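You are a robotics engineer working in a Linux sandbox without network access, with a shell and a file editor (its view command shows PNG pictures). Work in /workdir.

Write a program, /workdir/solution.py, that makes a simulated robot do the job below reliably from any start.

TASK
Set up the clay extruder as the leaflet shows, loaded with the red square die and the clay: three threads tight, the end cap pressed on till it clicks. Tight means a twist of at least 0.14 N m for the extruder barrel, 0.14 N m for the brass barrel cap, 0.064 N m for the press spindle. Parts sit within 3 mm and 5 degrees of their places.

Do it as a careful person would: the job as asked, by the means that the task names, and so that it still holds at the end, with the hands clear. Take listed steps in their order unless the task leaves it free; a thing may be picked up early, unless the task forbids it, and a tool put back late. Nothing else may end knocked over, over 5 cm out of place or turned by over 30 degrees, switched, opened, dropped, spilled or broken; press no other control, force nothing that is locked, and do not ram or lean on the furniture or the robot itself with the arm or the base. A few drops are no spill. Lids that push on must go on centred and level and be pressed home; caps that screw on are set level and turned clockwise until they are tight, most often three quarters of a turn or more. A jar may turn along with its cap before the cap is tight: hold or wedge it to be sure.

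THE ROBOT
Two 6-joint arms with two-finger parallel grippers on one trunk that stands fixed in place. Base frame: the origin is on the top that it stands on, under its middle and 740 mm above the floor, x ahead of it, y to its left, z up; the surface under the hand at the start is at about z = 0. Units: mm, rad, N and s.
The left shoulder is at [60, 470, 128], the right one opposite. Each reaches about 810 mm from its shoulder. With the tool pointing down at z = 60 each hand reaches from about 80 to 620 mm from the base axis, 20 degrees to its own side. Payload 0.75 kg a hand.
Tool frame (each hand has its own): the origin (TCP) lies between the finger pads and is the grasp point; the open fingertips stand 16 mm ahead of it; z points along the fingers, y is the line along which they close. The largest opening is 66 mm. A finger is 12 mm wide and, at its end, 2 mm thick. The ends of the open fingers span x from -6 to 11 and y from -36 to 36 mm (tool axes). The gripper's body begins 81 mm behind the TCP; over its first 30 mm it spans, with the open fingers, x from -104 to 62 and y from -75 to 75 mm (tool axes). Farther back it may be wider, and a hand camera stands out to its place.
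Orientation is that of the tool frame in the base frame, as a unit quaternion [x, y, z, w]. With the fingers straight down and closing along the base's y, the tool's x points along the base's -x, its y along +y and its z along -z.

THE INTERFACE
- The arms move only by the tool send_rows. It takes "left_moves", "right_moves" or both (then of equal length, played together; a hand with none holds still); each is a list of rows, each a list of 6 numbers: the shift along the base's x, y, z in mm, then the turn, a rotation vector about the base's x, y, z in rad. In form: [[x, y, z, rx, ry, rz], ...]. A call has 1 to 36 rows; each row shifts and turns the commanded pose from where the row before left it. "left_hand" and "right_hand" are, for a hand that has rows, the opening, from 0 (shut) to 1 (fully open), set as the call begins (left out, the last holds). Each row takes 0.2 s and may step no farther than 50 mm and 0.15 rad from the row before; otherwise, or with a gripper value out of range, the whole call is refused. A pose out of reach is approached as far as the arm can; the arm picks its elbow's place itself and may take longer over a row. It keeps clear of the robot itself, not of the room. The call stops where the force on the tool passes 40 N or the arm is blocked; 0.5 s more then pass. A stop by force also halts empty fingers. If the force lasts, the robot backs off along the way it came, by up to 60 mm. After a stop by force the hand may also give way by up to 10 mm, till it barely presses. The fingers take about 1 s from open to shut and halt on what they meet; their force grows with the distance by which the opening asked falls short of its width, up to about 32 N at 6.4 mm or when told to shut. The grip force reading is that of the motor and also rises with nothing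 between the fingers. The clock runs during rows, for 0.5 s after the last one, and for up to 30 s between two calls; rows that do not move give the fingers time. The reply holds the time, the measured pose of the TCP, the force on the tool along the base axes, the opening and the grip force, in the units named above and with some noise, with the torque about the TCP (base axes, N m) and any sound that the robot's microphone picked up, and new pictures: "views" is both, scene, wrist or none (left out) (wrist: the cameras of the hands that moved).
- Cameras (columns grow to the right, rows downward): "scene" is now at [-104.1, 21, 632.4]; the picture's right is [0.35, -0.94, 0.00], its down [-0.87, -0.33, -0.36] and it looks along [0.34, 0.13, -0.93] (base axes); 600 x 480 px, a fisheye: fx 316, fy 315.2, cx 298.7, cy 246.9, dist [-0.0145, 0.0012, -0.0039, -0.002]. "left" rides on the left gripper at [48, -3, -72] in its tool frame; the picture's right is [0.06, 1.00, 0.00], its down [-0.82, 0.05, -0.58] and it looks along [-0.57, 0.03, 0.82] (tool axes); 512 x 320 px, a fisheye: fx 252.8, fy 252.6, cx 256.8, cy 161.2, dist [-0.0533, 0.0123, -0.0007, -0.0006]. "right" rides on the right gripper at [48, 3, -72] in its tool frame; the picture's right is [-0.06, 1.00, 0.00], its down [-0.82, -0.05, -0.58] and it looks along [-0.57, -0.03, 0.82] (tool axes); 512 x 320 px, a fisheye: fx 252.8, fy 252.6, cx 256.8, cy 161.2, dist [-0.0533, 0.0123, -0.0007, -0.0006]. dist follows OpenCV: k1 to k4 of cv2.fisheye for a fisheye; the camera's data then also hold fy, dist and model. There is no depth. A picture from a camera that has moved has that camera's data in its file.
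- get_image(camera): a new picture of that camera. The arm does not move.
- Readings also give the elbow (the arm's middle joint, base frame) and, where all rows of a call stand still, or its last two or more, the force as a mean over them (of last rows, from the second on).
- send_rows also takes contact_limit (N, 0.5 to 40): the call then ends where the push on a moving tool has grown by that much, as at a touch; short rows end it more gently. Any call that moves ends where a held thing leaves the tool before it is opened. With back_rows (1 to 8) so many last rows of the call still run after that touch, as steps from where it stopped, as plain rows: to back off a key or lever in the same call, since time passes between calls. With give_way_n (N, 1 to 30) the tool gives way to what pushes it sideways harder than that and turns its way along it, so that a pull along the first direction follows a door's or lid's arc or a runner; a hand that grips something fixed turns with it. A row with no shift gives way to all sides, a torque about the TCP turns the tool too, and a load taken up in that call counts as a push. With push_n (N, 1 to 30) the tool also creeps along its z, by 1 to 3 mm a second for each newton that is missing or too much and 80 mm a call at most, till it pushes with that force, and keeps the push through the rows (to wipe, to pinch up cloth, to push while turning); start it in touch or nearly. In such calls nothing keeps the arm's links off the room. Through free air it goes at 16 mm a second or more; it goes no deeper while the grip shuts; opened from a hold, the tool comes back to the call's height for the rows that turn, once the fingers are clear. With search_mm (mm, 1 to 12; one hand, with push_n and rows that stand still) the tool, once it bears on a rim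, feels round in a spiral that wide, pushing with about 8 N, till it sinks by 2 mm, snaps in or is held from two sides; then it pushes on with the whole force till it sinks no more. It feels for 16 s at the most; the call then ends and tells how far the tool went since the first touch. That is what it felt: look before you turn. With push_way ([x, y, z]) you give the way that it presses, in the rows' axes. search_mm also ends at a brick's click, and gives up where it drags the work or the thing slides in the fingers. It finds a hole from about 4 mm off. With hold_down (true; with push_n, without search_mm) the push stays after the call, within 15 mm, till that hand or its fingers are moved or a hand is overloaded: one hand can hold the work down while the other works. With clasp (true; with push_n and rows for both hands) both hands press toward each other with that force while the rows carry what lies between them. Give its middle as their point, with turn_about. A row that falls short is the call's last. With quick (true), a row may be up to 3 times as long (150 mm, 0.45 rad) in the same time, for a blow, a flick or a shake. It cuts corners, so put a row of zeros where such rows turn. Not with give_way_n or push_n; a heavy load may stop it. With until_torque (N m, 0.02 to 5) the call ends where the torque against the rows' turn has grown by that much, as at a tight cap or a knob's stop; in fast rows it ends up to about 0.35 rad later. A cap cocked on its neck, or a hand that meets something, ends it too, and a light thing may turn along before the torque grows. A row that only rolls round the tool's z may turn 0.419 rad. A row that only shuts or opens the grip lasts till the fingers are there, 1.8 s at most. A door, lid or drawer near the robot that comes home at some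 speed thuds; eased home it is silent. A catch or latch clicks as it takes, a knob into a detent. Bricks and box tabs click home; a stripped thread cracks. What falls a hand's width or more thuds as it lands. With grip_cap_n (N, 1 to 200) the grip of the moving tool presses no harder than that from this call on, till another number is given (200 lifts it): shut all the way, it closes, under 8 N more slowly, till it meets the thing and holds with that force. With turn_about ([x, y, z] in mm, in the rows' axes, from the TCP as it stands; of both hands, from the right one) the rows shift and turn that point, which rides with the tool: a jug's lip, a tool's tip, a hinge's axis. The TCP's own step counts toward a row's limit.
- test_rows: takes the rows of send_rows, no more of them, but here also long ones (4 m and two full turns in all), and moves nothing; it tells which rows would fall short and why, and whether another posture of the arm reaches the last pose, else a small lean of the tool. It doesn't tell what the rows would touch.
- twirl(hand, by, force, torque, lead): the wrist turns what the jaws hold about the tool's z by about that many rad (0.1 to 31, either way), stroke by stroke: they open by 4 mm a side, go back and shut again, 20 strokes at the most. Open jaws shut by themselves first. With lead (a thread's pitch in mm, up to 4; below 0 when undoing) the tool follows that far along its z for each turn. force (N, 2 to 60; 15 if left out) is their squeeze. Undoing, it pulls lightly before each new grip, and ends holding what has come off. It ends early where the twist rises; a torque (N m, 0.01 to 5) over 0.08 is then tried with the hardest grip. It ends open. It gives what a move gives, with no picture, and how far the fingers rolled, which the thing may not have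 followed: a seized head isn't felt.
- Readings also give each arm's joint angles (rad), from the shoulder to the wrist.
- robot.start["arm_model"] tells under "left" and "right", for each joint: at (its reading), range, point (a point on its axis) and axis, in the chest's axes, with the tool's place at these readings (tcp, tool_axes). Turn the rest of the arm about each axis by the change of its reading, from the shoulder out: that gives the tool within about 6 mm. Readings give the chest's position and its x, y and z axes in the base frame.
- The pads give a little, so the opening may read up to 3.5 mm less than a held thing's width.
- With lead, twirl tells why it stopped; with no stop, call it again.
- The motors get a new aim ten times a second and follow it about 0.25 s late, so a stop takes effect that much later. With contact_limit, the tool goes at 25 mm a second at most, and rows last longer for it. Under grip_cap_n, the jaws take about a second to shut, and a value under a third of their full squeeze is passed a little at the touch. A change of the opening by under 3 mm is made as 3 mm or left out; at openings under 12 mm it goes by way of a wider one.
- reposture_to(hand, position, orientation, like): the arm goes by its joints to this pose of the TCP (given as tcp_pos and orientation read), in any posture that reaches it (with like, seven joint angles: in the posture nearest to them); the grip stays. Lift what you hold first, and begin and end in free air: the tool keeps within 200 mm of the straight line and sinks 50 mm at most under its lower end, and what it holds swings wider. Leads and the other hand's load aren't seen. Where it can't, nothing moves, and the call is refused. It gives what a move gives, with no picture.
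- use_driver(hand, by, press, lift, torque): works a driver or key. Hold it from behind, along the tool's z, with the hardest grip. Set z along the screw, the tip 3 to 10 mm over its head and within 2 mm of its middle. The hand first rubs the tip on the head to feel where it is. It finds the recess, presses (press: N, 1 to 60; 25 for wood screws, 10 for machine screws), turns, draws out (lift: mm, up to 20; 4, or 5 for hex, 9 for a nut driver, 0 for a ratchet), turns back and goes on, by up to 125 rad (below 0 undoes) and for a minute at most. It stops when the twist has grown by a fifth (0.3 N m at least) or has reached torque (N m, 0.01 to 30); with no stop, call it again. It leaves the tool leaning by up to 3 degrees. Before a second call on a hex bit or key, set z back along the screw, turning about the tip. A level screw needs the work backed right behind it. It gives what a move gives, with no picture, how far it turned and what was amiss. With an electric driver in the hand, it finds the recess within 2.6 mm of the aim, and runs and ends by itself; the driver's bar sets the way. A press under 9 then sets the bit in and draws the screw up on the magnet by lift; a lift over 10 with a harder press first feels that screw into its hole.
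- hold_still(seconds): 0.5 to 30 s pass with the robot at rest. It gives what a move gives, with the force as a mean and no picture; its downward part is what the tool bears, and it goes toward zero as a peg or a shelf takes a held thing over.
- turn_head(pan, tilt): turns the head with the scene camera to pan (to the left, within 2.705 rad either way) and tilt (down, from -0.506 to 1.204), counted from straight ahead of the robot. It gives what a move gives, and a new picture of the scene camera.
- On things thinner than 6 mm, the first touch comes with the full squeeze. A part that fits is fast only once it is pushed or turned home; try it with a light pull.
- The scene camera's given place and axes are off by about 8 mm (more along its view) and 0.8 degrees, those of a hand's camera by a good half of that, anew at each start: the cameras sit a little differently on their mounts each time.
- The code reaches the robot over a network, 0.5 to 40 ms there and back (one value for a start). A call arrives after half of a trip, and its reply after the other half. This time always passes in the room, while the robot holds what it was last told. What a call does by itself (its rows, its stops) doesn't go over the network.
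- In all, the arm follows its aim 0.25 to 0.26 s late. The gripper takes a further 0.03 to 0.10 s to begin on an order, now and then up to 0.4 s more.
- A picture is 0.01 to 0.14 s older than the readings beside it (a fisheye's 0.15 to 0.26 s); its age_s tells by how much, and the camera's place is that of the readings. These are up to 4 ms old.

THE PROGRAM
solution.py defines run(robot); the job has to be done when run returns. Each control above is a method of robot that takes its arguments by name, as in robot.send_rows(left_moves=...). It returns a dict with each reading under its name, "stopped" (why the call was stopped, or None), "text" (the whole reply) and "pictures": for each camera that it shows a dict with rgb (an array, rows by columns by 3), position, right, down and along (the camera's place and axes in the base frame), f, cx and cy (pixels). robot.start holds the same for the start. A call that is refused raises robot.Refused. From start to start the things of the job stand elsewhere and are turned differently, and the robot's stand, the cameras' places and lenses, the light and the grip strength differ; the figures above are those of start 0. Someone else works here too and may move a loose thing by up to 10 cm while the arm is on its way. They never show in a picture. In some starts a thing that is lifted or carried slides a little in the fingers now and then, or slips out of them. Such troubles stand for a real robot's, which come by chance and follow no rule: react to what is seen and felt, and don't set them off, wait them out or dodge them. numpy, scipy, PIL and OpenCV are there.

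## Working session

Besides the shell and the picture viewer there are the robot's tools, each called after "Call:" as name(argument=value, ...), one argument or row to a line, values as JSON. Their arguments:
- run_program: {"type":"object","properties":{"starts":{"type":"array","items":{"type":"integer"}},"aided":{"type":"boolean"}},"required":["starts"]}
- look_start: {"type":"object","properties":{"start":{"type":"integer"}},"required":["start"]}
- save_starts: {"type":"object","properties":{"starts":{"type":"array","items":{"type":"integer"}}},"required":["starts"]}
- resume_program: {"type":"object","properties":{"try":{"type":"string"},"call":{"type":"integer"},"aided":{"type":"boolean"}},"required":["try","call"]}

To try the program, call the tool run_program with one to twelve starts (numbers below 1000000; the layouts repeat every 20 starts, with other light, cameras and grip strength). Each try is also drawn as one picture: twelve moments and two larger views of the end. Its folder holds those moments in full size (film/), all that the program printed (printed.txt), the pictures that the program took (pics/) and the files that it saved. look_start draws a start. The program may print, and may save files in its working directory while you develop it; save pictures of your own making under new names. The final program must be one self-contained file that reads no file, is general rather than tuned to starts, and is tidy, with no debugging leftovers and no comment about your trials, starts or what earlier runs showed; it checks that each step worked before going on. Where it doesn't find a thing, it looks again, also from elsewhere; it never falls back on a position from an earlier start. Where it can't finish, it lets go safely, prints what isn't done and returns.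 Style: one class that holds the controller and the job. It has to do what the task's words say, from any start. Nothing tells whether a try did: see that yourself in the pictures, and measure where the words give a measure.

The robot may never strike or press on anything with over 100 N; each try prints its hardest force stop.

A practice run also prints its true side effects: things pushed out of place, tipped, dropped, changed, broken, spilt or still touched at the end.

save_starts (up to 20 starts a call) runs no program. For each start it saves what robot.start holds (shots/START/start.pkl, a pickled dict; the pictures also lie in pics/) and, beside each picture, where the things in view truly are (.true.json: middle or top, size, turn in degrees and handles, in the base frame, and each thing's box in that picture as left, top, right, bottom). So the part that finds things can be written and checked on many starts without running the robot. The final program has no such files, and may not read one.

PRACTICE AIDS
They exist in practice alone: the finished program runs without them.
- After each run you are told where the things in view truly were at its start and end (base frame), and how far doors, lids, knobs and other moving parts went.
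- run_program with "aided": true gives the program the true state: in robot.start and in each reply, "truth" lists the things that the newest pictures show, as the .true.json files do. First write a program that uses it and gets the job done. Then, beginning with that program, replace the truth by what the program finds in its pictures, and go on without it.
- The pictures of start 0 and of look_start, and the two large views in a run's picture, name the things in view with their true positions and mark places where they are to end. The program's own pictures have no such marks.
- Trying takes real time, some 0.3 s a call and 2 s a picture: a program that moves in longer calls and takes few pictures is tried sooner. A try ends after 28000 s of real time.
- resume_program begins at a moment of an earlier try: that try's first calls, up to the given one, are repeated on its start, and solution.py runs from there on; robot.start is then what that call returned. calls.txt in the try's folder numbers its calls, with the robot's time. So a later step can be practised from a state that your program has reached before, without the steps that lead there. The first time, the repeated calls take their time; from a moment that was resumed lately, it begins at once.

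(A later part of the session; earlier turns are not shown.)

```bash
cd /workdir/work; cat src/50_motion.py src/60_seeing.py
```

```text
# ---------------------------------------------------------------- the controller and the job

class ExtruderJob:
    """Controller and job. A step that goes wrong raises RuntimeError and is tried afresh."""

    def __init__(self, robot):
        self.robot = robot
        self.reply = robot.start
        self.arms = [self.new_arm('left', 1), self.new_arm('right', -1)]
        self.head = Record(state=np.zeros(6), cov=np.diag([5, 5, 9, 0.01, 0.01, 0.01]) ** 2, table=None)
        self.stand = None
        self.leaflet = None
        self.places = {}
        self.fitted = {}

    def new_arm(self, name, side):
        """An arm's state holds its joints' offsets, its shoulder's shift and a small local error of the tool."""
        shoulder = np.add(self.reply['chest position'], self.reply['arm_model'][name]['point'][1])
        doubt = np.r_[0.025, 0.02, 0.02, 0.05, 0.05, 0.05, 12, 12, 1, LOCAL_ERROR]
        arm = Record(name=name, side=side, shoulder=shoulder, mount=nominal_mount(side), table=None,
                     state=np.zeros(15), cov=np.diag(doubt ** 2), way=np.zeros(6), bias=np.zeros(6),
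                     anchored=False, held=None, grip=None)
        arm.seen_from = self.posture(arm)
        arm.command = self.aim(arm, arm.seen_from)
        return arm

    # -------- where the arm is

    def posture(self, arm):
        turn = Rotation.from_quat(self.reply[arm.name + '_orientation']).as_matrix()
        return inverse(arm.shoulder, pose(self.reply[arm.name + '_tcp_pos'], turn))

    def opening(self, arm):
        return self.reply[arm.name + '_opening']

    def tool(self, arm, joints=None, state=None):
        """The tool's true pose for postures as they are read."""
        joints = self.posture(arm) if joints is None else joints
        state = arm.state if state is None else state
        return forward(arm.shoulder + state[6:9], joints + state[:6])[0] @ twist(state[9:])

    def postures(self, arm, tools):
        """The postures, as they are read, for true poses of the tool."""
        return inverse(arm.shoulder + arm.state[6:9], tools @ inv(twist(arm.state[9:]))) - arm.state[:6]

    def balls(self, arm, joints, opening, load=None):
        """Middles (postures by balls by 3) and radii of balls that fill the arm and the balls of its load."""
        joints = np.atleast_2d(joints)
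        tools, elbows = forward(arm.shoulder + arm.state[6:9], joints + arm.state[:6])
        hand = np.vstack([both_fingers(FINGER_BALLS, opening), HAND_BALLS] + ([] if load is None else [load]))
        wrists = tools[:, :3, 3] - HAND * tools[:, :3, 2]
        links = np.hstack([np.linspace(arm.shoulder, elbows, 8, axis=1)[:, 2:], np.linspace(elbows, wrists, 8, axis=1)])
        middles = hand[:, :3] @ tools[:, :3, :3].swapaxes(1, 2) + tools[:, None, :3, 3]
        return np.hstack([middles, links]), np.r_[hand[:, 3], np.full(links.shape[1], 38)]

    # -------- what is in the way

    def stack(self, fitted=None):
        """The solids of the stand and of the parts on its axis."""
        fitted = self.fitted if fitted is None else fitted
        return STAND + [solid for name, seat in fitted.items() if name != 'tray'
                        for solid in lifted(KINDS[name].solids, seat[2, 3], yaw_of(seat))]

    def things(self, skip=(), fitted=None):
        """Solids and pose of the extruder and of all that stands on the table."""
        fitted = self.fitted if fitted is None else fitted
        found = [(KINDS[name].solids, where) for name, where in self.places.items() if name not in skip]
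        if self.stand is not None and 'stand' not in skip:
            found.append((self.stack(fitted), self.stand))
            if 'tray' in fitted:
                found.append((TRAY, self.stand @ fitted['tray']))
        return found

    def obstacles(self, arm, skip=(), fitted=None):
        other = self.arms[arm is self.arms[0]]
        found = self.things(skip, fitted) + [([tube(105, -20, 400)], pose(self.tool(other)[:3, 3]))]
        found += [([tube(100, 0, 120)], standing(*other.shoulder[:2])), ([tube(104, 0, 66)], standing(*arm.shoulder[:2])),
                  ([tube(40, 0, 88)], pose()), ([tube(20, 0, 560)], pose((6, 0, 90), about(1, -0.36)))]
        if self.leaflet is not None:
            found += [([LEAFLET_SHEET], self.leaflet @ LEAFLET_FACE), ([box(0, 96, -210, 210, 0, 150)], self.leaflet)]
        return found

    def clearance(self, arm, joints, opening, obstacles, load=None):
        """For each posture the least gap between the arm and the obstacles."""
        middles, radii = self.balls(arm, joints, opening, load)
        gaps = [distance(solids, apply(inv(where), middles)) - radii for solids, where in obstacles]
        return np.min(gaps, axis=(0, 2))

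    def load(self, arm):
        """Balls in tool axes that outline the held part."""
        if arm.held is None:
            return None
        points = outline(KINDS[arm.held].solids, UP, 16)[0]
        return np.c_[apply(arm.grip, points), np.zeros(len(points))]

    # -------- moving

    @staticmethod
    def aim(arm, joints, extra=0.0):
        """The command at which the arm comes to rest in a posture."""
        return forward(arm.shoulder, joints + lead(joints, arm.way) + arm.bias + extra)[0]

    def send(self, arm, rows, **options):
        """Sends rows and keeps track of the commanded pose. Gives the reason of a stop."""
        rows = [[float(value) for value in row] for row in rows]
        self.reply = self.robot.send_rows(**{arm.name + '_moves': rows}, **options)
        for step in map(twist, rows):
            arm.command = pose(step[:3, 3] + arm.command[:3, 3], step[:3, :3] @ arm.command[:3, :3])
        stopped = self.reply['stopped'] or next((key for key in self.reply if 'out of reach' in key), None)
        if stopped:
            arm.way, arm.bias, arm.anchored = np.zeros(6), np.zeros(6), False
            arm.command = self.aim(arm, self.posture(arm))
        return stopped

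    def follow(self, arm, path, ease=1, push=0.0, **options):
        """Moves through the postures. The command leads each joint by its sag and its friction.

        With push the soft joints are wound up on the way, till the tool presses down with that force.
        """
        last, before, rows = self.posture(arm), arm.command, []
        rates = self.tool(arm)[:3, :3] @ slopes(lambda some: self.tool(arm, some), last)[:3]
        wound = -push * rates[2] / 1000 / STIFFNESS
        for joints in path:
            moving = abs(joints - last) > 0.0007
            arm.way, last = np.where(moving, np.sign(joints - last), arm.way), np.where(moving, joints, last)
            after = self.aim(arm, last, wound)
            step = untwist(pose(after[:3, 3] - before[:3, 3], after[:3, :3] @ before[:3, :3].T))
            count = ease + int(max(norm(step[:3]) / 48, norm(step[3:]) / 0.145))
            rows += [step / count] * count
            before = after
        rows.append(STILL)
        for first in range(0, len(rows), 36):
            stopped = self.send(arm, rows[first:first + 36], **options)
            if stopped:
                return stopped
        return None

    def lag(self, arm):
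        """How far each joint trails its command beyond what sag and friction explain."""
        joints = self.posture(arm)
        return inverse(arm.shoulder, arm.command) - joints - lead(joints, arm.way) - arm.bias

    def glide(self, arm, path, ease=1):
        """Follows a path that is meant to be free, and learns what is left of the joints' lag."""
        stopped = self.follow(arm, path, ease)
        if stopped:
            raise RuntimeError(f'the {arm.name} arm was stopped: {stopped}')
        if arm.anchored:
            arm.bias = np.clip(arm.bias + self.lag(arm), -0.06, 0.06)
        else:
            arm.command = self.aim(arm, self.posture(arm))

    def relax(self, arm):
        """Takes the push off the hand where it is."""
        arm.way = np.zeros(6)
        self.follow(arm, [self.posture(arm)], ease=2)

    def line(self, arm, goal, pace):
        """The postures of a straight way to the goal in steps of so many mm."""
        start = self.tool(arm)
        way = untwist(inv(start) @ goal)
        count = 1 + int(max(norm(way[:3]) / pace, norm(way[3:]) / 0.1))
        path = self.postures(arm, np.array([start @ twist(way * (i + 1) / count) for i in range(count)]))
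        if not within_range(path, -0.1).all():
            raise RuntimeError(f'the {arm.name} arm cannot reach along its way')
        return path

    def rise(self, arm, height, pace=12):
        """Lifts the hand straight up, as far of the height as it reaches."""
        tools = pose(np.outer(np.linspace(0, height, 1 + int(np.ceil(height / pace)))[1:], UP)) @ self.tool(arm)
        path = self.postures(arm, tools)
        self.glide(arm, path[np.cumprod(within_range(path, -0.08)) > 0])

    def settle(self, arm, goal, point=PINCH, tolerance=0.8):
        """Brings a point of the tool over its place at the goal.

        The last millimetres are left to the wrist, which hops there, since its joints stick at small steps.
        """
        for _ in range(7):
            joints = self.posture(arm)
            now = self.tool(arm, joints) @ pose(point)
            miss, lean = apply(goal, point) - now[:3, 3], untwist(goal @ inv(now))[3:]
            if norm(miss[:2]) > 3 or abs(miss[2]) > 2.5 or norm(lean) > 0.025:
                step = self.postures(arm, goal) - joints
                self.glide(arm, [joints + step * (abs(step) > 0.002)], ease=3)
            elif norm(miss[:2]) > tolerance:
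                rates = now[:2, :3] @ slopes(lambda some: self.tool(arm, some) @ pose(point), joints)[:3, 3:5]
                trimmed = joints + np.r_[0, 0, 0, np.linalg.solve(rates, miss[:2]), 0]
                self.glide(arm, [trimmed + WRIST_HOP, trimmed + WRIST_HOP, trimmed])
            else:
                break

    def leg(self, arm, start, end, pace):
        """Postures from start to end, by the joints, about so many mm apart."""
        rough = self.tool(arm, np.linspace(start, end, 6))
        length = norm(np.diff(rough[:, :3, 3], axis=0), axis=1).sum()
        turn = abs(end - start)[[0, 3, 5]].sum()
        return np.linspace(start, end, 2 + int(max(length, 200 * turn) / pace))[1:]

    def travel(self, arm, goal):
        """Goes to a posture by the shortest way that keeps well clear of everything."""
        start, load, opening = self.posture(arm), self.load(arm), self.opening(arm)
        obstacles = self.obstacles(arm) + [([box(-2000, 2000, -2000, 2000, -100, 0)], pose())]
        ends = self.tool(arm, np.array([start, goal]))
        end_gaps = self.clearance(arm, [start, goal], opening, obstacles, load)

        def shortfall(first, last):
            path = self.leg(arm, first, last, 20)
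            apart = norm(self.tool(arm, path)[:, None, :3, 3] - ends[:, :3, 3], axis=2)
            wanted = np.minimum(30, (end_gaps - 3 + 0.25 * apart).min(1))
            return max(0, (wanted - self.clearance(arm, path, opening, obstacles, load)).max())

        def detours(joints, tool):
            inward = np.r_[arm.shoulder[:2] - tool[:2, 3], 0]
            moves = lattice((0, 35, 80, 130, 190, 250), (0, 70, 140, 220))[1:] @ [UP, inward / norm(inward)]
            vias = self.postures(arm, pose(moves) @ tool)
            return [(joints, 0)] + [(via, shortfall(joints, via)) for via in vias[within_range(vias)]]

        def length(way):
            return norm(np.diff(self.tool(arm, np.array(way))[:, :3, 3], axis=0), axis=1).sum()

        best, least = [start, goal], shortfall(start, goal)
        if least > 0:
            outward, homeward = detours(start, ends[0]), detours(goal, ends[1])
            options = [([start, first, last, goal], max(a, b)) for first, a in outward for last, b in homeward]
            for way, short in sorted(options, key=lambda option: length(option[0])):
                if short < least:
                    short = max(short, shortfall(way[1], way[2]))
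                    if short < least:
                        best, least = way, short
        if least > 15:
            raise RuntimeError(f'the {arm.name} arm has no free way')
        arm.bias = np.zeros(6)
        self.glide(arm, np.vstack([self.leg(arm, a, b, 28) for a, b in zip(best, best[1:])]))

    def park(self, arm):
        goal = self.postures(arm, pose((300, 400 * arm.side, 240), pointing(-0.3 * arm.side, 0)))
        if abs(goal - self.posture(arm)).max() > 0.15:
            self.travel(arm, goal)
        if not arm.anchored:
            arm.command, arm.anchored = forward(arm.shoulder, goal)[0], True
            self.reply = self.robot.reposture_to(
                hand=arm.name, position=arm.command[:3, 3].tolist(), like=list(self.reply[arm.name + '_joint angles']),
                orientation=Rotation.from_matrix(arm.command[:3, :3]).as_quat().tolist())

    def set_fingers(self, arm, opening, **options):
        options[arm.name + '_hand'] = float(np.clip(opening / FULL_OPENING, 0, 1))
        self.send(arm, [STILL], **options)

    # -------- seeing

    def hand_view(self, arm):
        """A picture by the hand's camera, with the fingers masked."""
        view = self.bare_view(arm)
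        joints = self.posture(arm)
        keep = np.r_[np.ones(9), np.full(6, np.exp(-norm(joints - arm.seen_from) / 0.6))]
        arm.state, arm.seen_from = keep * arm.state, joints
        arm.cov = np.outer(keep, keep) * arm.cov + np.diag((1.01 - keep ** 2) * np.r_[np.zeros(9), LOCAL_ERROR] ** 2)
        view.eye, view.camera = arm, lambda state: self.tool(arm, joints, state) @ arm.mount
        view.mask |= finger_mask(view, arm.mount, self.opening(arm))
        return self.with_table(view)

    def bare_view(self, arm):
        self.send(arm, [STILL], views='wrist')
        return make_view(self.reply['pictures'][arm.name])

    def head_view(self, pan=0.0):
        """A picture by the head's camera, with the robot's own body masked."""
        self.reply = self.robot.turn_head(pan=pan, tilt=1.2)
        view = make_view(self.robot.get_image(camera='scene')['pictures']['scene'])
        view.eye, view.camera = self.head, lambda state: view.given @ twist(state)
        back = inv(view.camera(self.head.state))
        for arm in self.arms:
            middles, radii = self.balls(arm, self.posture(arm), self.opening(arm))
            middles = apply(back, middles[0])
            sizes = view.focal[0] * (radii + 8) / norm(middles, axis=1)
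            for pixel, size in zip(project(view, middles), sizes):
                cv2.circle(view.mask, (int(pixel[0]), int(pixel[1])), int(size), 1, -1)
            view.mask |= silhouette(view, back @ standing(*arm.shoulder[:2]), [tube(100, 0, 60)])
        view.mask |= silhouette(view, back, [tube(45, 0, 80)])
        return self.with_table(view)

    def with_table(self, view):
        """Adds the table's colour, which is taken from a camera's first picture."""
        if view.eye.table is None:
            ground = lattice(np.arange(100, 460, 8), np.arange(-440, 440, 8), [0])
            pixels = project(view, apply(inv(view.camera(view.eye.state)), ground))[None]
            view.eye.table = np.median(read_at(view.tones, pixels)[read_at(view.mask, pixels, 1) == 0], 0)
        view.table = view.eye.table
        return view

    def register(self, view, solids, where, doubt, reaches, others=()):
        """Fits solids at about a pose, and the camera's own state with them. The doubt is that of the pose."""
        size, back = len(view.eye.state), inv(view.camera(view.eye.state))

        def place(state):
            return inv(view.camera(state[:size])) @ where @ twist(state[size:])

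        cov = np.diag(np.r_[np.zeros(size), doubt] ** 2)
        cov[:size, :size] = view.eye.cov
        near = [(some, back @ at) for some, at in others if norm((at - where)[:3, 3]) < 220]
        result = fit(view, solids, place, np.r_[view.eye.state, np.zeros(6)], cov, reaches, near)
        result.pose, result.frame = where @ twist(result.state[size:]), place(result.state)
        return result

    @staticmethod
    def learn(view, result):
        """Keeps what a good fit tells about the camera."""
        size = len(view.eye.state)
        view.eye.state, view.eye.cov = result.state[:size], result.cov[:size, :size]

    def fit_mount(self, arm):
        """Finds how the hand's camera sits, from the fingers' edges at three openings."""
        state, cov = np.zeros(6), np.diag([3, 3, 5, 0.005, 0.005, 0.005]) ** 2
        for opening in (40, 20, FULL_OPENING):
            self.set_fingers(arm, opening)
            view = self.bare_view(arm)
            result = fit(view, finger_edges(self.opening(arm)), lambda some: inv(nominal_mount(arm.side) @ twist(some)),
                         state, cov, (7, 4, 3, 2))
            if result.found > 0.6:
                state, cov = result.state, result.cov
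        arm.mount = nominal_mount(arm.side) @ twist(state)

    def sight_stand(self, view, reaches=(5, 3, 2, 2)):
        """Corrects the camera's state by the extruder as it stands. Tells whether that was seen."""
        others = self.things(skip=('stand',)) + ([(TRAY, self.stand @ self.fitted['tray'])] if self.fitted else [])
        result = self.register(view, self.stack(), self.stand, EXACT, reaches, others)
        if result.found > 0.45:
            self.learn(view, result)
        return result.found > 0.45

    def viewpoints(self, arm, target, distances):
        """Postures well clear of everything from which the hand's camera looks at a point, best first."""
        toward = np.arctan2(*(target - arm.shoulder)[1::-1])
        options = lattice(toward + span(1.6, 0.4), (0, 0.25, 0.5), distances)
        cameras = pose(target, pointing(options[:, 0], options[:, 1]) @ arm.mount[:3, :3] @ about(0, 0.2))
        joints = self.postures(arm, cameras @ pose(np.outer(-options[:, 2], UP)) @ inv(arm.mount))
        cost = awkwardness(joints) + options[:, 2] / 100
        cost[self.clearance(arm, joints, FULL_OPENING, self.obstacles(arm)) < 45] = np.inf
        return joints[np.argsort(cost)[:np.isfinite(cost).sum()]]

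    def calibrate(self, arm):
        """Learns the arm's errors from the stand, seen from postures that differ as much as can be."""
        used, seen = [], 0
        while seen < 4:
            options = self.viewpoints(arm, apply(self.stand, (-15, 0, 35)), (190, 240, 290))
            if len(used) == 8 or not len(options):
                raise RuntimeError(f'the {arm.name} hand does not see the stand')
            novelty = np.min([norm(options - old, axis=1) for old in used], 0) if used else np.zeros(len(options))
            used.append(options[np.argmax(novelty - np.linspace(0, 0.5, len(options)))])
            self.travel(arm, used[-1])
            seen += self.sight_stand(self.hand_view(arm), (9, 7, 5, 3, 2, 2))

    def rate(self, view, name, where, doubt):
        """Fits a thing that stands at about a pose, and scores its edges and its colour."""
        thing = KINDS[name]
        turn = 0.1 if thing.folds else 1e-4
        result = self.register(view, thing.solids, where, (doubt, doubt, 0.2, 0.002, 0.002, turn), (4, 3, 2, 2),
                               self.things(skip=(name,)))
        result.colour = colour_score(view, result.frame, thing)
        result.score = result.found + 0.6 * result.colour if result.colour > 0.2 else 0.0
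        return result

    def seek(self, view, name, area=TABLE_AREA):
        """The best fit of a kind of thing within an area, or None."""
        peaks = colour_peaks(view, view.camera(view.eye.state), KINDS[name], area, 4)
        best = max((self.rate(view, name, peak, 4) for peak in peaks), key=lambda result: result.score, default=None)
        return best if best and best.score > 0.75 else None

    def find_leaflet(self, view):
        """Finds the leaflet as the largest white patch and masks it, for it shows pictures of the parts."""
        camera = view.camera(self.head.state)
        if self.leaflet is None:
            white = (view.tones[..., 0] > view.table[0] + 0.25) & (view.mask == 0)
            _, labels, stats, _ = cv2.connectedComponentsWithStats(white.astype(np.uint8))
            paper = np.zeros_like(view.mask)
            cv2.fillConvexPoly(paper, cv2.convexHull(cv2.findNonZero(
                (labels == 1 + stats[1:, cv2.CC_STAT_AREA].argmax()).astype(np.uint8))), 1)
            sheet = apply(LEAFLET_FACE, lattice(np.linspace(-60, 360, 29), np.linspace(-270, 270, 37), [0]))
            inside = distance([LEAFLET_SHEET], apply(inv(LEAFLET_FACE), sheet)) < 0.1
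            best = np.array([600.0, 0.0, 0.0])
            for steps in ((32, 60, 0.12), (8, 12, 0.03), (2, 3, 0.01)):
                options = best + lattice(*(span(5 * step, step) for step in steps))
                points = np.array([apply(inv(camera) @ standing(x, y, 0, yaw), sheet) for x, y, yaw in options])
                best = options[(read_at(paper, project(view, points)) @ (2.0 * inside - 1)).argmax()]
            self.leaflet = standing(best[0], best[1], 0, best[2])
        view.mask |= grown(silhouette(view, inv(camera) @ self.leaflet @ LEAFLET_FACE, [LEAFLET_SHEET]), 3)

    def survey(self):
        """Finds the stand and all that stands on the table with the head's camera."""
        for arm in self.arms:
            self.park(arm)
        wanted = [name for name in KINDS if name not in ('stand', 'spindle', *self.fitted)]
        before, self.places = self.places, {}
        for pan in (0.0, 0.6, -0.6):
            view = self.head_view(pan)
            self.find_leaflet(view)
            if self.stand is None:
                result = self.seek(view, 'stand')
                if result is None:
                    continue
                self.stand = standing(*result.pose[:2, 3], 0, yaw_of(result.pose))
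            self.sight_stand(view, (3, 2, 2))
            for solids, where in self.things():
                view.mask |= silhouette(view, inv(view.camera(self.head.state)) @ where, solids)
            for name in wanted:
                result = None if name in self.places else self.seek(view, name)
                if result:
                    self.places[name] = standing(*result.pose[:2, 3], 0, yaw_of(result.pose))
                    view.mask |= silhouette(view, result.frame, KINDS[name].solids)
            if len(self.places) == len(wanted):
                break
        if 'block' in self.places and 'spindle' not in self.fitted:
            self.places['spindle'] = self.places['block'] @ standing(z=SPINDLE_IN_BLOCK)
```

```bash
cd /workdir/work; cat src/70_handling.py src/80_fitting.py; cat dev.py; cat lg mont.py
```

```text
    # -------- choosing grasps

    def pick_costs(self, arm, name, tools, opening, fitted=None):
        """What it costs to come down to each tool pose and to lift the part from there."""
        rise = KINDS[name].height - STEPS[name].tips + 25
        joints = np.array([self.postures(arm, raised(tools, height)) for height in (0, rise / 2, rise)])
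        costs = awkwardness(joints).max(0)
        fine = np.isfinite(costs)
        if fine.any():
            obstacles = self.obstacles(arm, (name,), fitted)
            gaps = np.min([self.clearance(arm, some[fine], opening, obstacles) for some in joints], 0)
            costs[fine] += np.where(gaps > 1, 0.04 * np.maximum(12 - gaps, 0) ** 2, np.inf)
        return costs

    def seat(self, name, yaw=0.0):
        """Where a part is to end, on the table's axes."""
        return self.stand @ pose((TRAY_SEAT * (name == 'tray'), 0, STEPS[name].rest), about(2, yaw))

    def entry(self, name):
        """The shift from a part's seat to where its fitting begins."""
        shift = (-TRAY_SLIDE, 0, 6) if name == 'tray' else (0, 0, STEPS[name].touch - STEPS[name].rest + 6)
        return pose(self.stand[:3, :3] @ shift)

    def seat_yaws(self, name):
        if name == 'wheel' and 'spindle' in self.fitted:
            return yaw_of(self.fitted['spindle']) + TURN / 12 + np.arange(6) * TURN / 6
        return np.linspace(0, TURN, {'tray': 2, 'die': 4}.get(name, 72), endpoint=False)

    def seat_costs(self, arm, name, grasp, yaws, fitted=None):
        """What it costs to fit a part that is held so, for each turn of the part."""
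        tools = self.seat(name, yaws) @ grasp
        joints = np.array([self.postures(arm, tools), self.postures(arm, self.entry(name) @ tools)])
        costs = awkwardness(joints).max(0)
        fine = np.isfinite(costs)
        if fine.any():
            obstacles = self.obstacles(arm, (name, 'stand')) if name != 'tray' else self.obstacles(arm, (name,))
            gaps = np.min([self.clearance(arm, some[fine], STEPS[name].width + 10, obstacles) for some in joints], 0)
            costs[fine] += np.where(gaps > 2, 0.02 * np.maximum(12 - gaps, 0) ** 2, np.inf)
        return costs

    def grasps(self, arm, name, where, fitted=None):
        """For each tilt: the grasps of a part that stands so, with their costs and openings."""
        step = STEPS[name]
        azimuths = np.linspace(0, TURN, step.ways or 24, endpoint=False)
        for tilt in TILTS:
            grasps = grasp_of(step, azimuths, tilt)
            openings = np.minimum(step.width + np.array([18, 9]), FULL_OPENING)
            costs = np.array([self.pick_costs(arm, name, where @ grasps, opening, fitted) + extra
                              for opening, extra in zip(openings, (0, 0.6))])
            yield Record(tilt=tilt, azimuths=azimuths, grasps=grasps, costs=costs.min(0) + 2.5 * tilt,
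                         openings=openings[costs.argmin(0)])

    def plan(self, name, arms, where=None, fitted=None):
        """The best way to pick a part and fit it with the same grasp, or None."""
        where = self.places[name] if where is None else where
        yaws, best = np.linspace(0, TURN, 72, endpoint=False), None
        for arm in arms:
            for options in self.grasps(arm, name, where, fitted):
                table = self.seat_costs(arm, name, grasp_of(STEPS[name], 0, options.tilt), yaws)
                turned = np.round((options.azimuths[:, None] + self.seat_yaws(name)) / TURN * 72).astype(int) % 72
                costs = options.costs + table[turned].min(1)
                if STEPS[name].twist_needed:
                    costs += 25 / max(np.isfinite(table).sum() - 8, 0.01)
                costs += 0.05 * abs(self.postures(arm, where @ options.grasps) - self.posture(arm))[:, 5]
                i = costs.argmin()
                if costs[i] < (best.cost if best else 100):
                    best = Record(arm=arm, cost=costs[i], grasp=options.grasps[i], opening=options.openings[i],
                                  tilt=options.tilt)
        return best

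    # -------- picking

    def examine(self, arm, name, doubt):
        """Measures by the hand's camera where a thing stands."""
        view = self.hand_view(arm)
        self.sight_stand(view)
        subject = 'block' if name == 'spindle' else name
        result = self.rate(view, subject, self.places[subject], doubt)
        if result.score < 0.7:
            raise RuntimeError(f'the {name} is not where it was')
        self.learn(view, result)
        self.places[subject] = standing(*result.pose[:2, 3], 0, yaw_of(result.pose))
        if name == 'spindle':
            self.places[name] = self.places['block'] @ standing(z=SPINDLE_IN_BLOCK)
        if name in ('die', 'wheel'):
            self.places[name] = self.turned_right(view, name, self.places[name], 1)
        return view

    def turned_right(self, view, name, where, part):
        """The pose turned so that one solid of the thing, its hole or its hexagon, lies on the picture's edges."""
        solids, folds = KINDS[name].solids, KINDS[name].folds
        back = inv(view.camera(view.eye.state)) @ where
        yaws = np.linspace(0, TURN / folds, 360 // folds // 3, endpoint=False)
        shifts = lattice(span(1, 0.5), span(1, 0.5), [0])
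        scores = sum(np.array([shift_scores(view, back @ standing(yaw=yaw), [solid], shifts, 0.8,
                                            [(solids, back @ standing(yaw=yaw))]).max() for yaw in yaws])
                     for solid in solids if solid.kind != 'tube')
        return where @ standing(yaw=yaws[scores.argmax()])

    def close_on(self, arm, name):
        self.set_fingers(arm, 0, grip_cap_n=STEPS[name].force)
        if not -5 < self.opening(arm) - STEPS[name].width < 3:
            raise RuntimeError(f'the fingers did not close on the {name}')

    def pick(self, name, choose):
        """Picks a part by the grasp that choose() gives as the part is measured ever better."""
        step, plan = STEPS[name], choose()
        arm, over = plan.arm, KINDS[name].height - step.tips + 10
        self.set_fingers(arm, FULL_OPENING)
        for height, doubt in ((over + 55, 8), (over, 3)):
            tool = self.places[name] @ plan.grasp
            stops = self.postures(arm, np.array([raised(tool, h) for h in np.linspace(height, over, 6)]))
            self.travel(arm, stops[within_range(stops).argmax()])
            self.examine(arm, name, doubt)
            plan = choose(arm)
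            if plan is None:
                raise RuntimeError(f'the {name} cannot be gripped where it stands')
        tool = self.places[name] @ plan.grasp
        if norm(untwist(inv(tool) @ self.tool(arm))[3:]) > 0.15:
            self.travel(arm, self.postures(arm, raised(tool, over)))
        self.set_fingers(arm, plan.opening)
        self.settle(arm, raised(tool, over), tolerance=1.2)
        self.glide(arm, self.line(arm, raised(tool, 1.5), 6))
        self.settle(arm, tool, tolerance=1.2)
        self.close_on(arm, name)
        arm.held, arm.grip = name, inv(self.tool(arm)) @ self.places.pop(name)
        self.rise(arm, 45 if name == 'spindle' else 25, 6)
        return arm

    def check_grip(self, arm):
        """Measures how the part lies in the fingers. Gives the picture, with the part masked."""
        view, thing = self.hand_view(arm), KINDS[arm.held]
        middle = pose(PINCH)

        def place(state):
            return inv(arm.mount) @ middle @ twist(state) @ inv(middle) @ arm.grip

        same, slid = (fit(view, thing.solids, place, np.zeros(6), np.diag(doubt) ** 2, reaches) for doubt, reaches in (
            ([0.5, 0.3, 0.5, 0.008, 0.02, 0.01], (3, 2, 2)), ([2.5, 0.7, 3, 0.02, 0.1, 0.04], (6, 4, 3, 2, 2))))
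        result = slid if slid.found > same.found + 0.05 else same
        if result.found < 0.4:
            raise RuntimeError(f'the {arm.held} is not seen in the fingers')
        arm.grip = arm.mount @ place(result.state)
        view.mask |= grown(silhouette(view, place(result.state), thing.solids), 3)
        return view

    def bring(self, arm):
        """Carries the held part to where its fitting begins. Gives the turn that it is to have there."""
        name = arm.held
        yaws = self.seat_yaws(name)
        self.check_grip(arm)
        costs = self.seat_costs(arm, name, inv(arm.grip), yaws)
        if not np.isfinite(costs.min()):
            raise RuntimeError(f'the {name} cannot be fitted as it is held')
        yaw = yaws[costs.argmin()]
        if STEPS[name].twist_needed:
            yaw = self.arc(arm, name, standing(z=STEPS[name].rest) @ inv(arm.grip))
            yaw = yaw[len(yaw) // 4]
        start = self.entry(name) @ self.seat(name, yaw)
        stops = self.postures(arm, np.array([raised(start, h) for h in (30, 20, 10, 0)]) @ inv(arm.grip))
        self.travel(arm, stops[within_range(stops).argmax()])
        self.sight_stand(self.check_grip(arm))
        self.glide(arm, self.line(arm, raised(start, 1.5) @ inv(arm.grip), 6))
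        for _ in range(2):
            self.sight_stand(self.check_grip(arm))
            self.settle(arm, start @ inv(arm.grip), arm.grip[:3, 3], 1.5)
        return yaw


    # -------- fitting

    def foot(self, arm):
        """Where the held part's foot is, in the stand's axes."""
        return (inv(self.stand) @ self.tool(arm) @ arm.grip)[:3, 3]

    def around(self, arm, places, yaws, hold):
        """The postures of a hand that holds a part so, for places and turns of the part in the stand's axes."""
        return self.postures(arm, self.stand @ pose(places, about(2, yaws)) @ hold)

    def lower(self, arm, yaw, rest, deeper=6.0):
        """Sets the held part down on the axis till its foot is at the height rest. Tells whether it got there.

        The soft arm is told to go a little deeper, which presses gently. A part that bears on a rim is
        rubbed round in growing circles till it slips in.
        """
        step, hold = STEPS[arm.held], inv(arm.grip)
        over = self.stand @ standing(z=step.touch + 2.5, yaw=yaw) @ hold
        self.glide(arm, self.line(arm, over, 2))
        self.settle(arm, over, arm.grip[:3, 3])
        places = np.outer(np.arange(self.foot(arm)[2], rest - deeper, -1.5), UP)
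        for radius in (2, 3.5, 5, None):
            self.follow(arm, self.around(arm, places, yaw, hold))
            if self.foot(arm)[2] < rest + 1.4:
                return True
            if radius:
                height = self.foot(arm)[2] - deeper
                places = np.vstack([np.c_[ngon(12, radius), np.full(12, height)],
                                    np.outer(np.arange(height, rest - deeper, -2.5), UP)])
        return False

    def arc(self, arm, name, hold):
        """The longest run of turns, clockwise, through which a hand can follow a part round the axis."""
        yaws = np.linspace(TURN, 0, 72, endpoint=False)
        joints = self.around(arm, np.zeros(3), yaws, hold)
        fine = within_range(joints, 0.1)
        fine[fine] = self.clearance(arm, joints[fine], STEPS[name].width + 14, self.obstacles(arm, ('stand',))) > 10
        runs = [np.cumprod(np.roll(fine, -first)).sum() for first in range(72)]
        return yaws[np.argmax(runs)] - np.arange(max(runs)) * TURN / 72

    def twist_felt(self, arm):
        """The twist against a clockwise turn, by the wrist's lag and by its torque reading."""
        return np.array([STIFFNESS[5] * self.lag(arm)[5], self.reply[arm.name + '_wrist_torque'][2]])

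    def regrip(self, arm, name, height):
        """Opens the fingers, swings back round the part and grips it anew. Gives the turns of the next stroke."""
        step = STEPS[name]
        self.relax(arm)
        self.set_fingers(arm, step.width + 14)
        holds = [grasp_of(step, 0, tilt) for tilt in TILTS]
        arcs = [self.arc(arm, name, raised(hold, height)) for hold in holds]
        best = np.argmax([len(yaws) - 20 * tilt for yaws, tilt in zip(arcs, TILTS)])
        yaws, arm.grip = arcs[best], inv(holds[best])
        back = self.around(arm, height * UP, yaws, holds[best])
        nearest = abs(back - self.posture(arm)).sum(1).argmin()
        self.glide(arm, np.vstack([self.line(arm, self.tool(arm, back[nearest]), 6), back[:nearest:][::-2], back[:1]]))
        self.settle(arm, self.tool(arm, back[0]), tolerance=1.2)
        self.close_on(arm, name)
        return yaws

    def screw(self, arm, yaw):
        """Turns the held part clockwise, stroke by stroke, until it is tight."""
        name, step = arm.held, STEPS[arm.held]
        length = (step.rest - step.seat) / step.pitch * TURN
        yaws = self.arc(arm, name, raised(inv(arm.grip), step.rest))
        end, turned, felt = yaw - (yaw - yaws[-1]) % TURN, 0.0, []
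        while turned < length + 6 * TURN:
            if yaw - end < 0.05:
                yaw, end = self.regrip(arm, name, step.rest - step.pitch * min(turned, length) / TURN)[[0, -1]]
            reach = min(yaw - end, np.clip(length - turned - 1.0, 0.1, 1.5))
            turns = np.linspace(0, reach, 2 + int(reach / 0.085))[1:]
            heights = step.rest - step.pitch * np.minimum(turned + turns, length) / TURN - 4 * (turned < 1)
            stopped = self.follow(arm, self.around(arm, np.outer(heights, UP), yaw - turns, inv(arm.grip)),
                                  **({'until_torque': 0.2} if reach > 0.1 else {}))
            done = wrap(yaw - yaw_of(inv(self.stand) @ self.tool(arm) @ arm.grip)) if stopped else reach
            yaw, turned = yaw - done, turned + done
            if stopped:
                end = yaw
                continue
            felt.append(self.twist_felt(arm))
            if self.trace(arm, name, turned, felt):
                return
        raise RuntimeError(f'the {name} does not get tight')

    def let_go(self, arm, lift=50):
        self.relax(arm)
        self.set_fingers(arm, self.opening(arm) + 14)
        arm.held = None
        self.rise(arm, lift)
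import sys,os,pickle,time,traceback,json
sys.path.insert(0,'/workdir/work')
import numpy as np, cv2
import job
from job import *
np.set_printoptions(precision=1,suppress=True,linewidth=220)
TN={'tray':'catch tray','block':'spindle block','cap':'brass barrel cap','wheel':'hand wheel','barrel':'extruder barrel','clay':'terracotta clay roll','die':'square die','spindle':'press spindle'}
LOG=open('log.txt','a')
def log(*a):
    print(f'[{P.n}]',*a,file=LOG,flush=True)
class P:
    n=0
class Proxy:
    def __init__(s,r): s.r=r; s.start=r.start; s.Refused=r.Refused; s.truth={}; s.pic=None
    def __getattr__(s,k):
        f=getattr(s.r,k)
        def g(**kw):
            rep=f(**kw); P.n+=1
            for t in rep.get('truth') or []: s.truth[t['name']]=t
            for c in (rep.get('pictures') or {}).values(): s.pic=c
            if rep.get('stopped'): log('STOP',k,rep['stopped'])
            for line in rep['text'].split('\n'):
                if 'sound' in line.lower() or 'hear' in line.lower(): log('SOUND',line)
            return rep
        return g
def overlay(view,items,name,scale=2):
    im=cv2.resize((255*(view.rgb[:,:,::-1]/255.)**.75).astype(np.uint8),None,fx=scale,fy=scale,interpolation=cv2.INTER_CUBIC)
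    for frame,solids in items:
        try: px=edges_of(view,frame,solids,1.2)[1]
        except Exception: continue
        for u,v in (px+.5)*scale:
            if 0<=u<im.shape[1] and 0<=v<im.shape[0]: im[int(v),int(u)]=(255,0,255)
    cv2.imwrite(name,im,[cv2.IMWRITE_JPEG_QUALITY,92,cv2.IMWRITE_JPEG_SAMPLING_FACTOR,cv2.IMWRITE_JPEG_SAMPLING_FACTOR_444])
_mv=job.make_view
def mv(p):
    v=_mv(p); v.rgb=p['rgb']; v.n=P.n; v.k=0; return v
job.make_view=mv
_fit=job.fit
SAVE=[True]; DUMP=[True]
def fit2(view,solids,place,mean,cov,reaches,blockers=()):
    r=_fit(view,solids,place,mean,cov,reaches,blockers)
    if view.rgb.shape[1]==512:
        view.k+=1; who=sys._getframe(1).f_code.co_name
        if who=='register': who=sys._getframe(2).f_code.co_name
        d=untwist(inv(place(mean))@place(r.state))
        log(f' fit {view.n}_{view.k} {who} found {r.found:.2f} seen {r.seen:.0f} odd {r.odd:.1f} moved',d[:3],np.degrees(d[3:]))
        if DUMP[0]:
            nm=[k for k,t in KINDS.items() if t.solids is solids]; nm=nm[0] if nm else who
            cam=view.camera(view.eye.state) if hasattr(view,'eye') else None
            pickle.dump(dict(name=nm,who=who,rgb=view.rgb,mask=np.packbits(view.mask),focal=view.focal,middle=view.middle,bend=view.bend,frame=place(r.state),prior=place(mean),found=r.found,cam=cam,blockers=blockers,solids=solids),open(f'f{view.n:04d}_{view.k}.pkl','wb'))
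        if SAVE[0]: overlay(view,[(place(r.state),solids)],f'o{view.n:04d}_{view.k}.jpg')
    return r
job.fit=fit2
class Dev(ExtruderJob):
    def tr(s,name):
        t=s.robot.truth.get(TN.get(name,name)); return t and (t['centre'],t['yaw'],t['tilt'],t['foot_top_z'])
    def ft(s,arm):
        r=s.reply; n=arm.name
        return f"F{np.array(r.get(n+'_mean force',r[n+'_ft_force']))} T{np.round(r[n+'_wrist_torque'],2).tolist()} open {r[n+'_opening']} grip {r[n+'_finger_force']}"
    def follow(s,arm,path,*a,**k):
        q0=s.posture(arm); out=super().follow(arm,path,*a,**k)
        if len(path):
            q=s.posture(arm); e=s.tool(arm)[:3,3]-s.tool(arm,path[-1])[:3,3]
            log('  go',arm.name[0],sys._getframe(2).f_code.co_name,len(path),'at',s.tool(arm)[:3,3],'err',e,'dq',(1000*(q-path[-1])).round().astype(int))
        return out
    def mark(s,label):
        d={k:v for k,v in s.__dict__.items() if k not in('robot','reply')}
        pickle.dump((P.n,d),open(f'ck_{label}.pkl','wb')); log('CHECKPOINT',label)
    def restore(s,folder,label):
        P.n,d=pickle.load(open(f'/workdir/runs/{folder}/ck_{label}.pkl','rb')); s.__dict__.update(d)
    def report(s):
        off=None; t=s.tr('round die')
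        if t and s.stand is not None:
            S=standing(t[0][0]+100,t[0][1]-200); M=S@inv(s.stand); log('stand',s.stand[:2,3],np.degrees(yaw_of(s.stand)).round(1),'true',S[:2,3],'leaflet',s.leaflet[:2,3],np.degrees(yaw_of(s.leaflet)).round(),s.tr('leaflet'))
            log(' errs',' '.join(f'{n}:{(M@w)[:2,3]-s.tr(n)[0][:2]}' for n,w in s.places.items() if s.tr(n)))
    def get(s,name):
        for k in range(3):
            try: return s.pick(name,lambda arm=None:s.plan(name,[arm] if arm else s.arms))
            except RuntimeError as e:
                log('RETRY',e); s.survey()
    def seatit(s,arm,name,yaw,over=5,touch=None):
        st=STEPS[name]; g=inv(arm.grip); S=s.seat(name,yaw)
        goal=raised(S,st.depth+2)@g
        s.glide(arm,s.line(arm,goal,2)); s.settle(arm,goal,arm.grip[:3,3],.5); log('over',s.part(arm),s.ft(arm))
        s.follow(arm,s.line(arm,raised(S,(0 if touch is None else touch)-over)@g,1.5)); s.send(arm,[STILL]*2,views='wrist'); log('down',s.part(arm),s.ft(arm),s.tr(name))
    def drop(s,arm,name,yaw=0):
        s.set_fingers(arm,STEPS[name].width+14); arm.held=None; s.fitted[name]=standing(0,0,STEPS[name].seat,yaw); s.rise(arm,50); s.sight_stand(s.hand_view(arm)); log('left',name,s.tr(name))
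    def spin(s,arm,angle,pace=.05,dz=0,**k):
        T=s.tool(arm); n=1+int(abs(angle)/pace)
        path=s.postures(arm,np.array([s.stand@standing(z=dz*(i+1)/n,yaw=angle*(i+1)/n)@inv(s.stand)@T for i in range(n)]))
        assert within_range(path,-.1).all(),path[-1]
        return s.follow(arm,path,**k)
    def part(s,arm): return (inv(s.stand)@s.tool(arm)@arm.grip)[:3,3]
    def txt(s): return ' | '.join(l for l in s.reply['text'].split('\n') if not any(l.startswith(k) for k in ('left_','right_','t:','chest','head','truth')))[:500]
def guard(f):
    try: f()
    except Exception:
        log(traceback.format_exc()); print('EXC',traceback.format_exc()[-400:])
#!/bin/bash
# lg [grep -v pattern] : newest log
d=$(ls -dt /workdir/runs/*/ | head -1); echo $d; grep -vE "${1:-xxxx}" $d/log.txt | cut -c1-${2:-220}
import sys,cv2,numpy as np
# mont.py folder cols crop(x0,y0,x1,y1) names...
d=sys.argv[1]; cols=int(sys.argv[2]); x0,y0,x1,y1=map(int,sys.argv[3].split(','))
ims=[]
for n in sys.argv[4:]:
    if '.' not in n: a,b=n.split('_'); n=f'o{int(a):04d}_{b}.jpg'
    im=cv2.imread(f'/workdir/runs/{d}/{n}')
    if im.shape[1]<700: im=cv2.resize(im,None,fx=2,fy=2,interpolation=cv2.INTER_CUBIC)
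    im=im[y0:y1,x0:x1].copy(); cv2.putText(im,n,(4,16),0,.55,(0,255,255),1); ims.append(im)
while len(ims)%cols: ims.append(0*ims[0])
cv2.imwrite('/workdir/work/a.png',np.vstack([np.hstack(ims[i:i+cols]) for i in range(0,len(ims),cols)]))
```

```bash
cd /workdir; grep -nE "fit|RETRY|CHECK|hex|left" runs/024_start0/log.txt | tail -50 | cut -c1-200; ls runs/024_start0 | head -80 | tr '\n' ' '; cat start0/pics/000_scene.json | head -40
```

```text
88:[433]  fit 433_1 sight_stand found 0.67 seen 139 odd 1.5 moved [-1.3  0.  -0.5] [-0.1  0.1 -0. ]
89:[433] left spindle ([350.0, -20.0, 207.0], -54.0, 0, [162.0, 251.0])
90:[434] hex 36.0 ([350.0, -20.0, 207.0], -54.0, 0, [162.0, 251.0])
92:[435] CHECKPOINT pre_wheel
94:[438]  fit 438_1 sight_stand found 0.75 seen 421 odd 0.9 moved [ 0.5 -0.9  0.2] [-0.1 -0.1 -0.1]
95:[438]  fit 438_2 rate found 0.82 seen 92 odd 0.7 moved [0.6 1.  0.3] [-0.   0.   2.3]
97:[440]  fit 440_1 sight_stand found 0.68 seen 376 odd 0.9 moved [ 0.1 -0.6  0.3] [ 0.  -0.1 -0.1]
98:[440]  fit 440_2 rate found 0.03 seen 166 odd 0.5 moved [-0.1 -1.1 -0. ] [-0.  -0.  -1.9]
99:[440] RETRY the wheel is not where it was
102:[446]  fit 446_1 sight_stand found 0.72 seen 339 odd 0.5 moved [-0.1 -0.2  0.2] [-0.1 -0.1  0. ]
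103:[446]  fit 446_2 rate found 0.82 seen 94 odd 0.5 moved [1.1 1.5 0.3] [-0.  0.  1.]
105:[448]  fit 448_1 sight_stand found 0.67 seen 289 odd 0.6 moved [ 0.2 -0.5 -0.2] [-0.1 -0.  -0.1]
106:[448]  fit 448_2 rate found 0.77 seen 167 odd 0.1 moved [-0.1 -0.2  0. ] [ 0.  -0.   0.1]
107:[448] RETRY the wheel is not where it was
110:[454]  fit 454_1 sight_stand found 0.71 seen 339 odd 0.4 moved [-0.2 -0.2 -0.1] [-0.1 -0.   0. ]
111:[454]  fit 454_2 rate found 0.84 seen 93 odd 0.5 moved [1.  1.5 0.3] [-0.   0.   0.9]
113:[456]  fit 456_1 sight_stand found 0.68 seen 290 odd 1.0 moved [ 0.4 -0.9  0.2] [ 0.  -0.1 -0.1]
114:[456]  fit 456_2 rate found 0.77 seen 167 odd 0.3 moved [ 0.2 -0.5  0.1] [-0.   0.   0.1]
115:[456] RETRY the wheel is not where it was
calls.txt ck_pre_wheel.pkl f0433_1.pkl f0438_1.pkl f0438_2.pkl f0440_1.pkl f0440_2.pkl f0446_1.pkl f0446_2.pkl f0448_1.pkl f0448_2.pkl f0454_1.pkl f0454_2.pkl f0456_1.pkl f0456_2.pkl film film.png log.txt o0433_1.jpg o0438_1.jpg o0438_2.jpg o0440_1.jpg o0440_2.jpg o0446_1.jpg o0446_2.jpg o0448_1.jpg o0448_2.jpg o0454_1.jpg o0454_2.jpg o0456_1.jpg o0456_2.jpg pics printed.txt solution.py {"position": [-104.1, 21.0, 632.4], "right": [0.3524, -0.9359, 0.0], "down": [-0.8723, -0.3284, -0.3624], "along": [0.3391, 0.1277, -0.932], "f": 316.0, "cx": 298.7, "cy": 246.9, "fy": 315.2, "dist": [-0.0145, 0.0012, -0.0039, -0.002], "model": "fisheye", "age_s": 0.205}
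```

```bash
cd /workdir/work; python mont.py 024_start0 2 200,0,900,500 438_2 440_2 448_2 456_2
```

```text
(no output)
```

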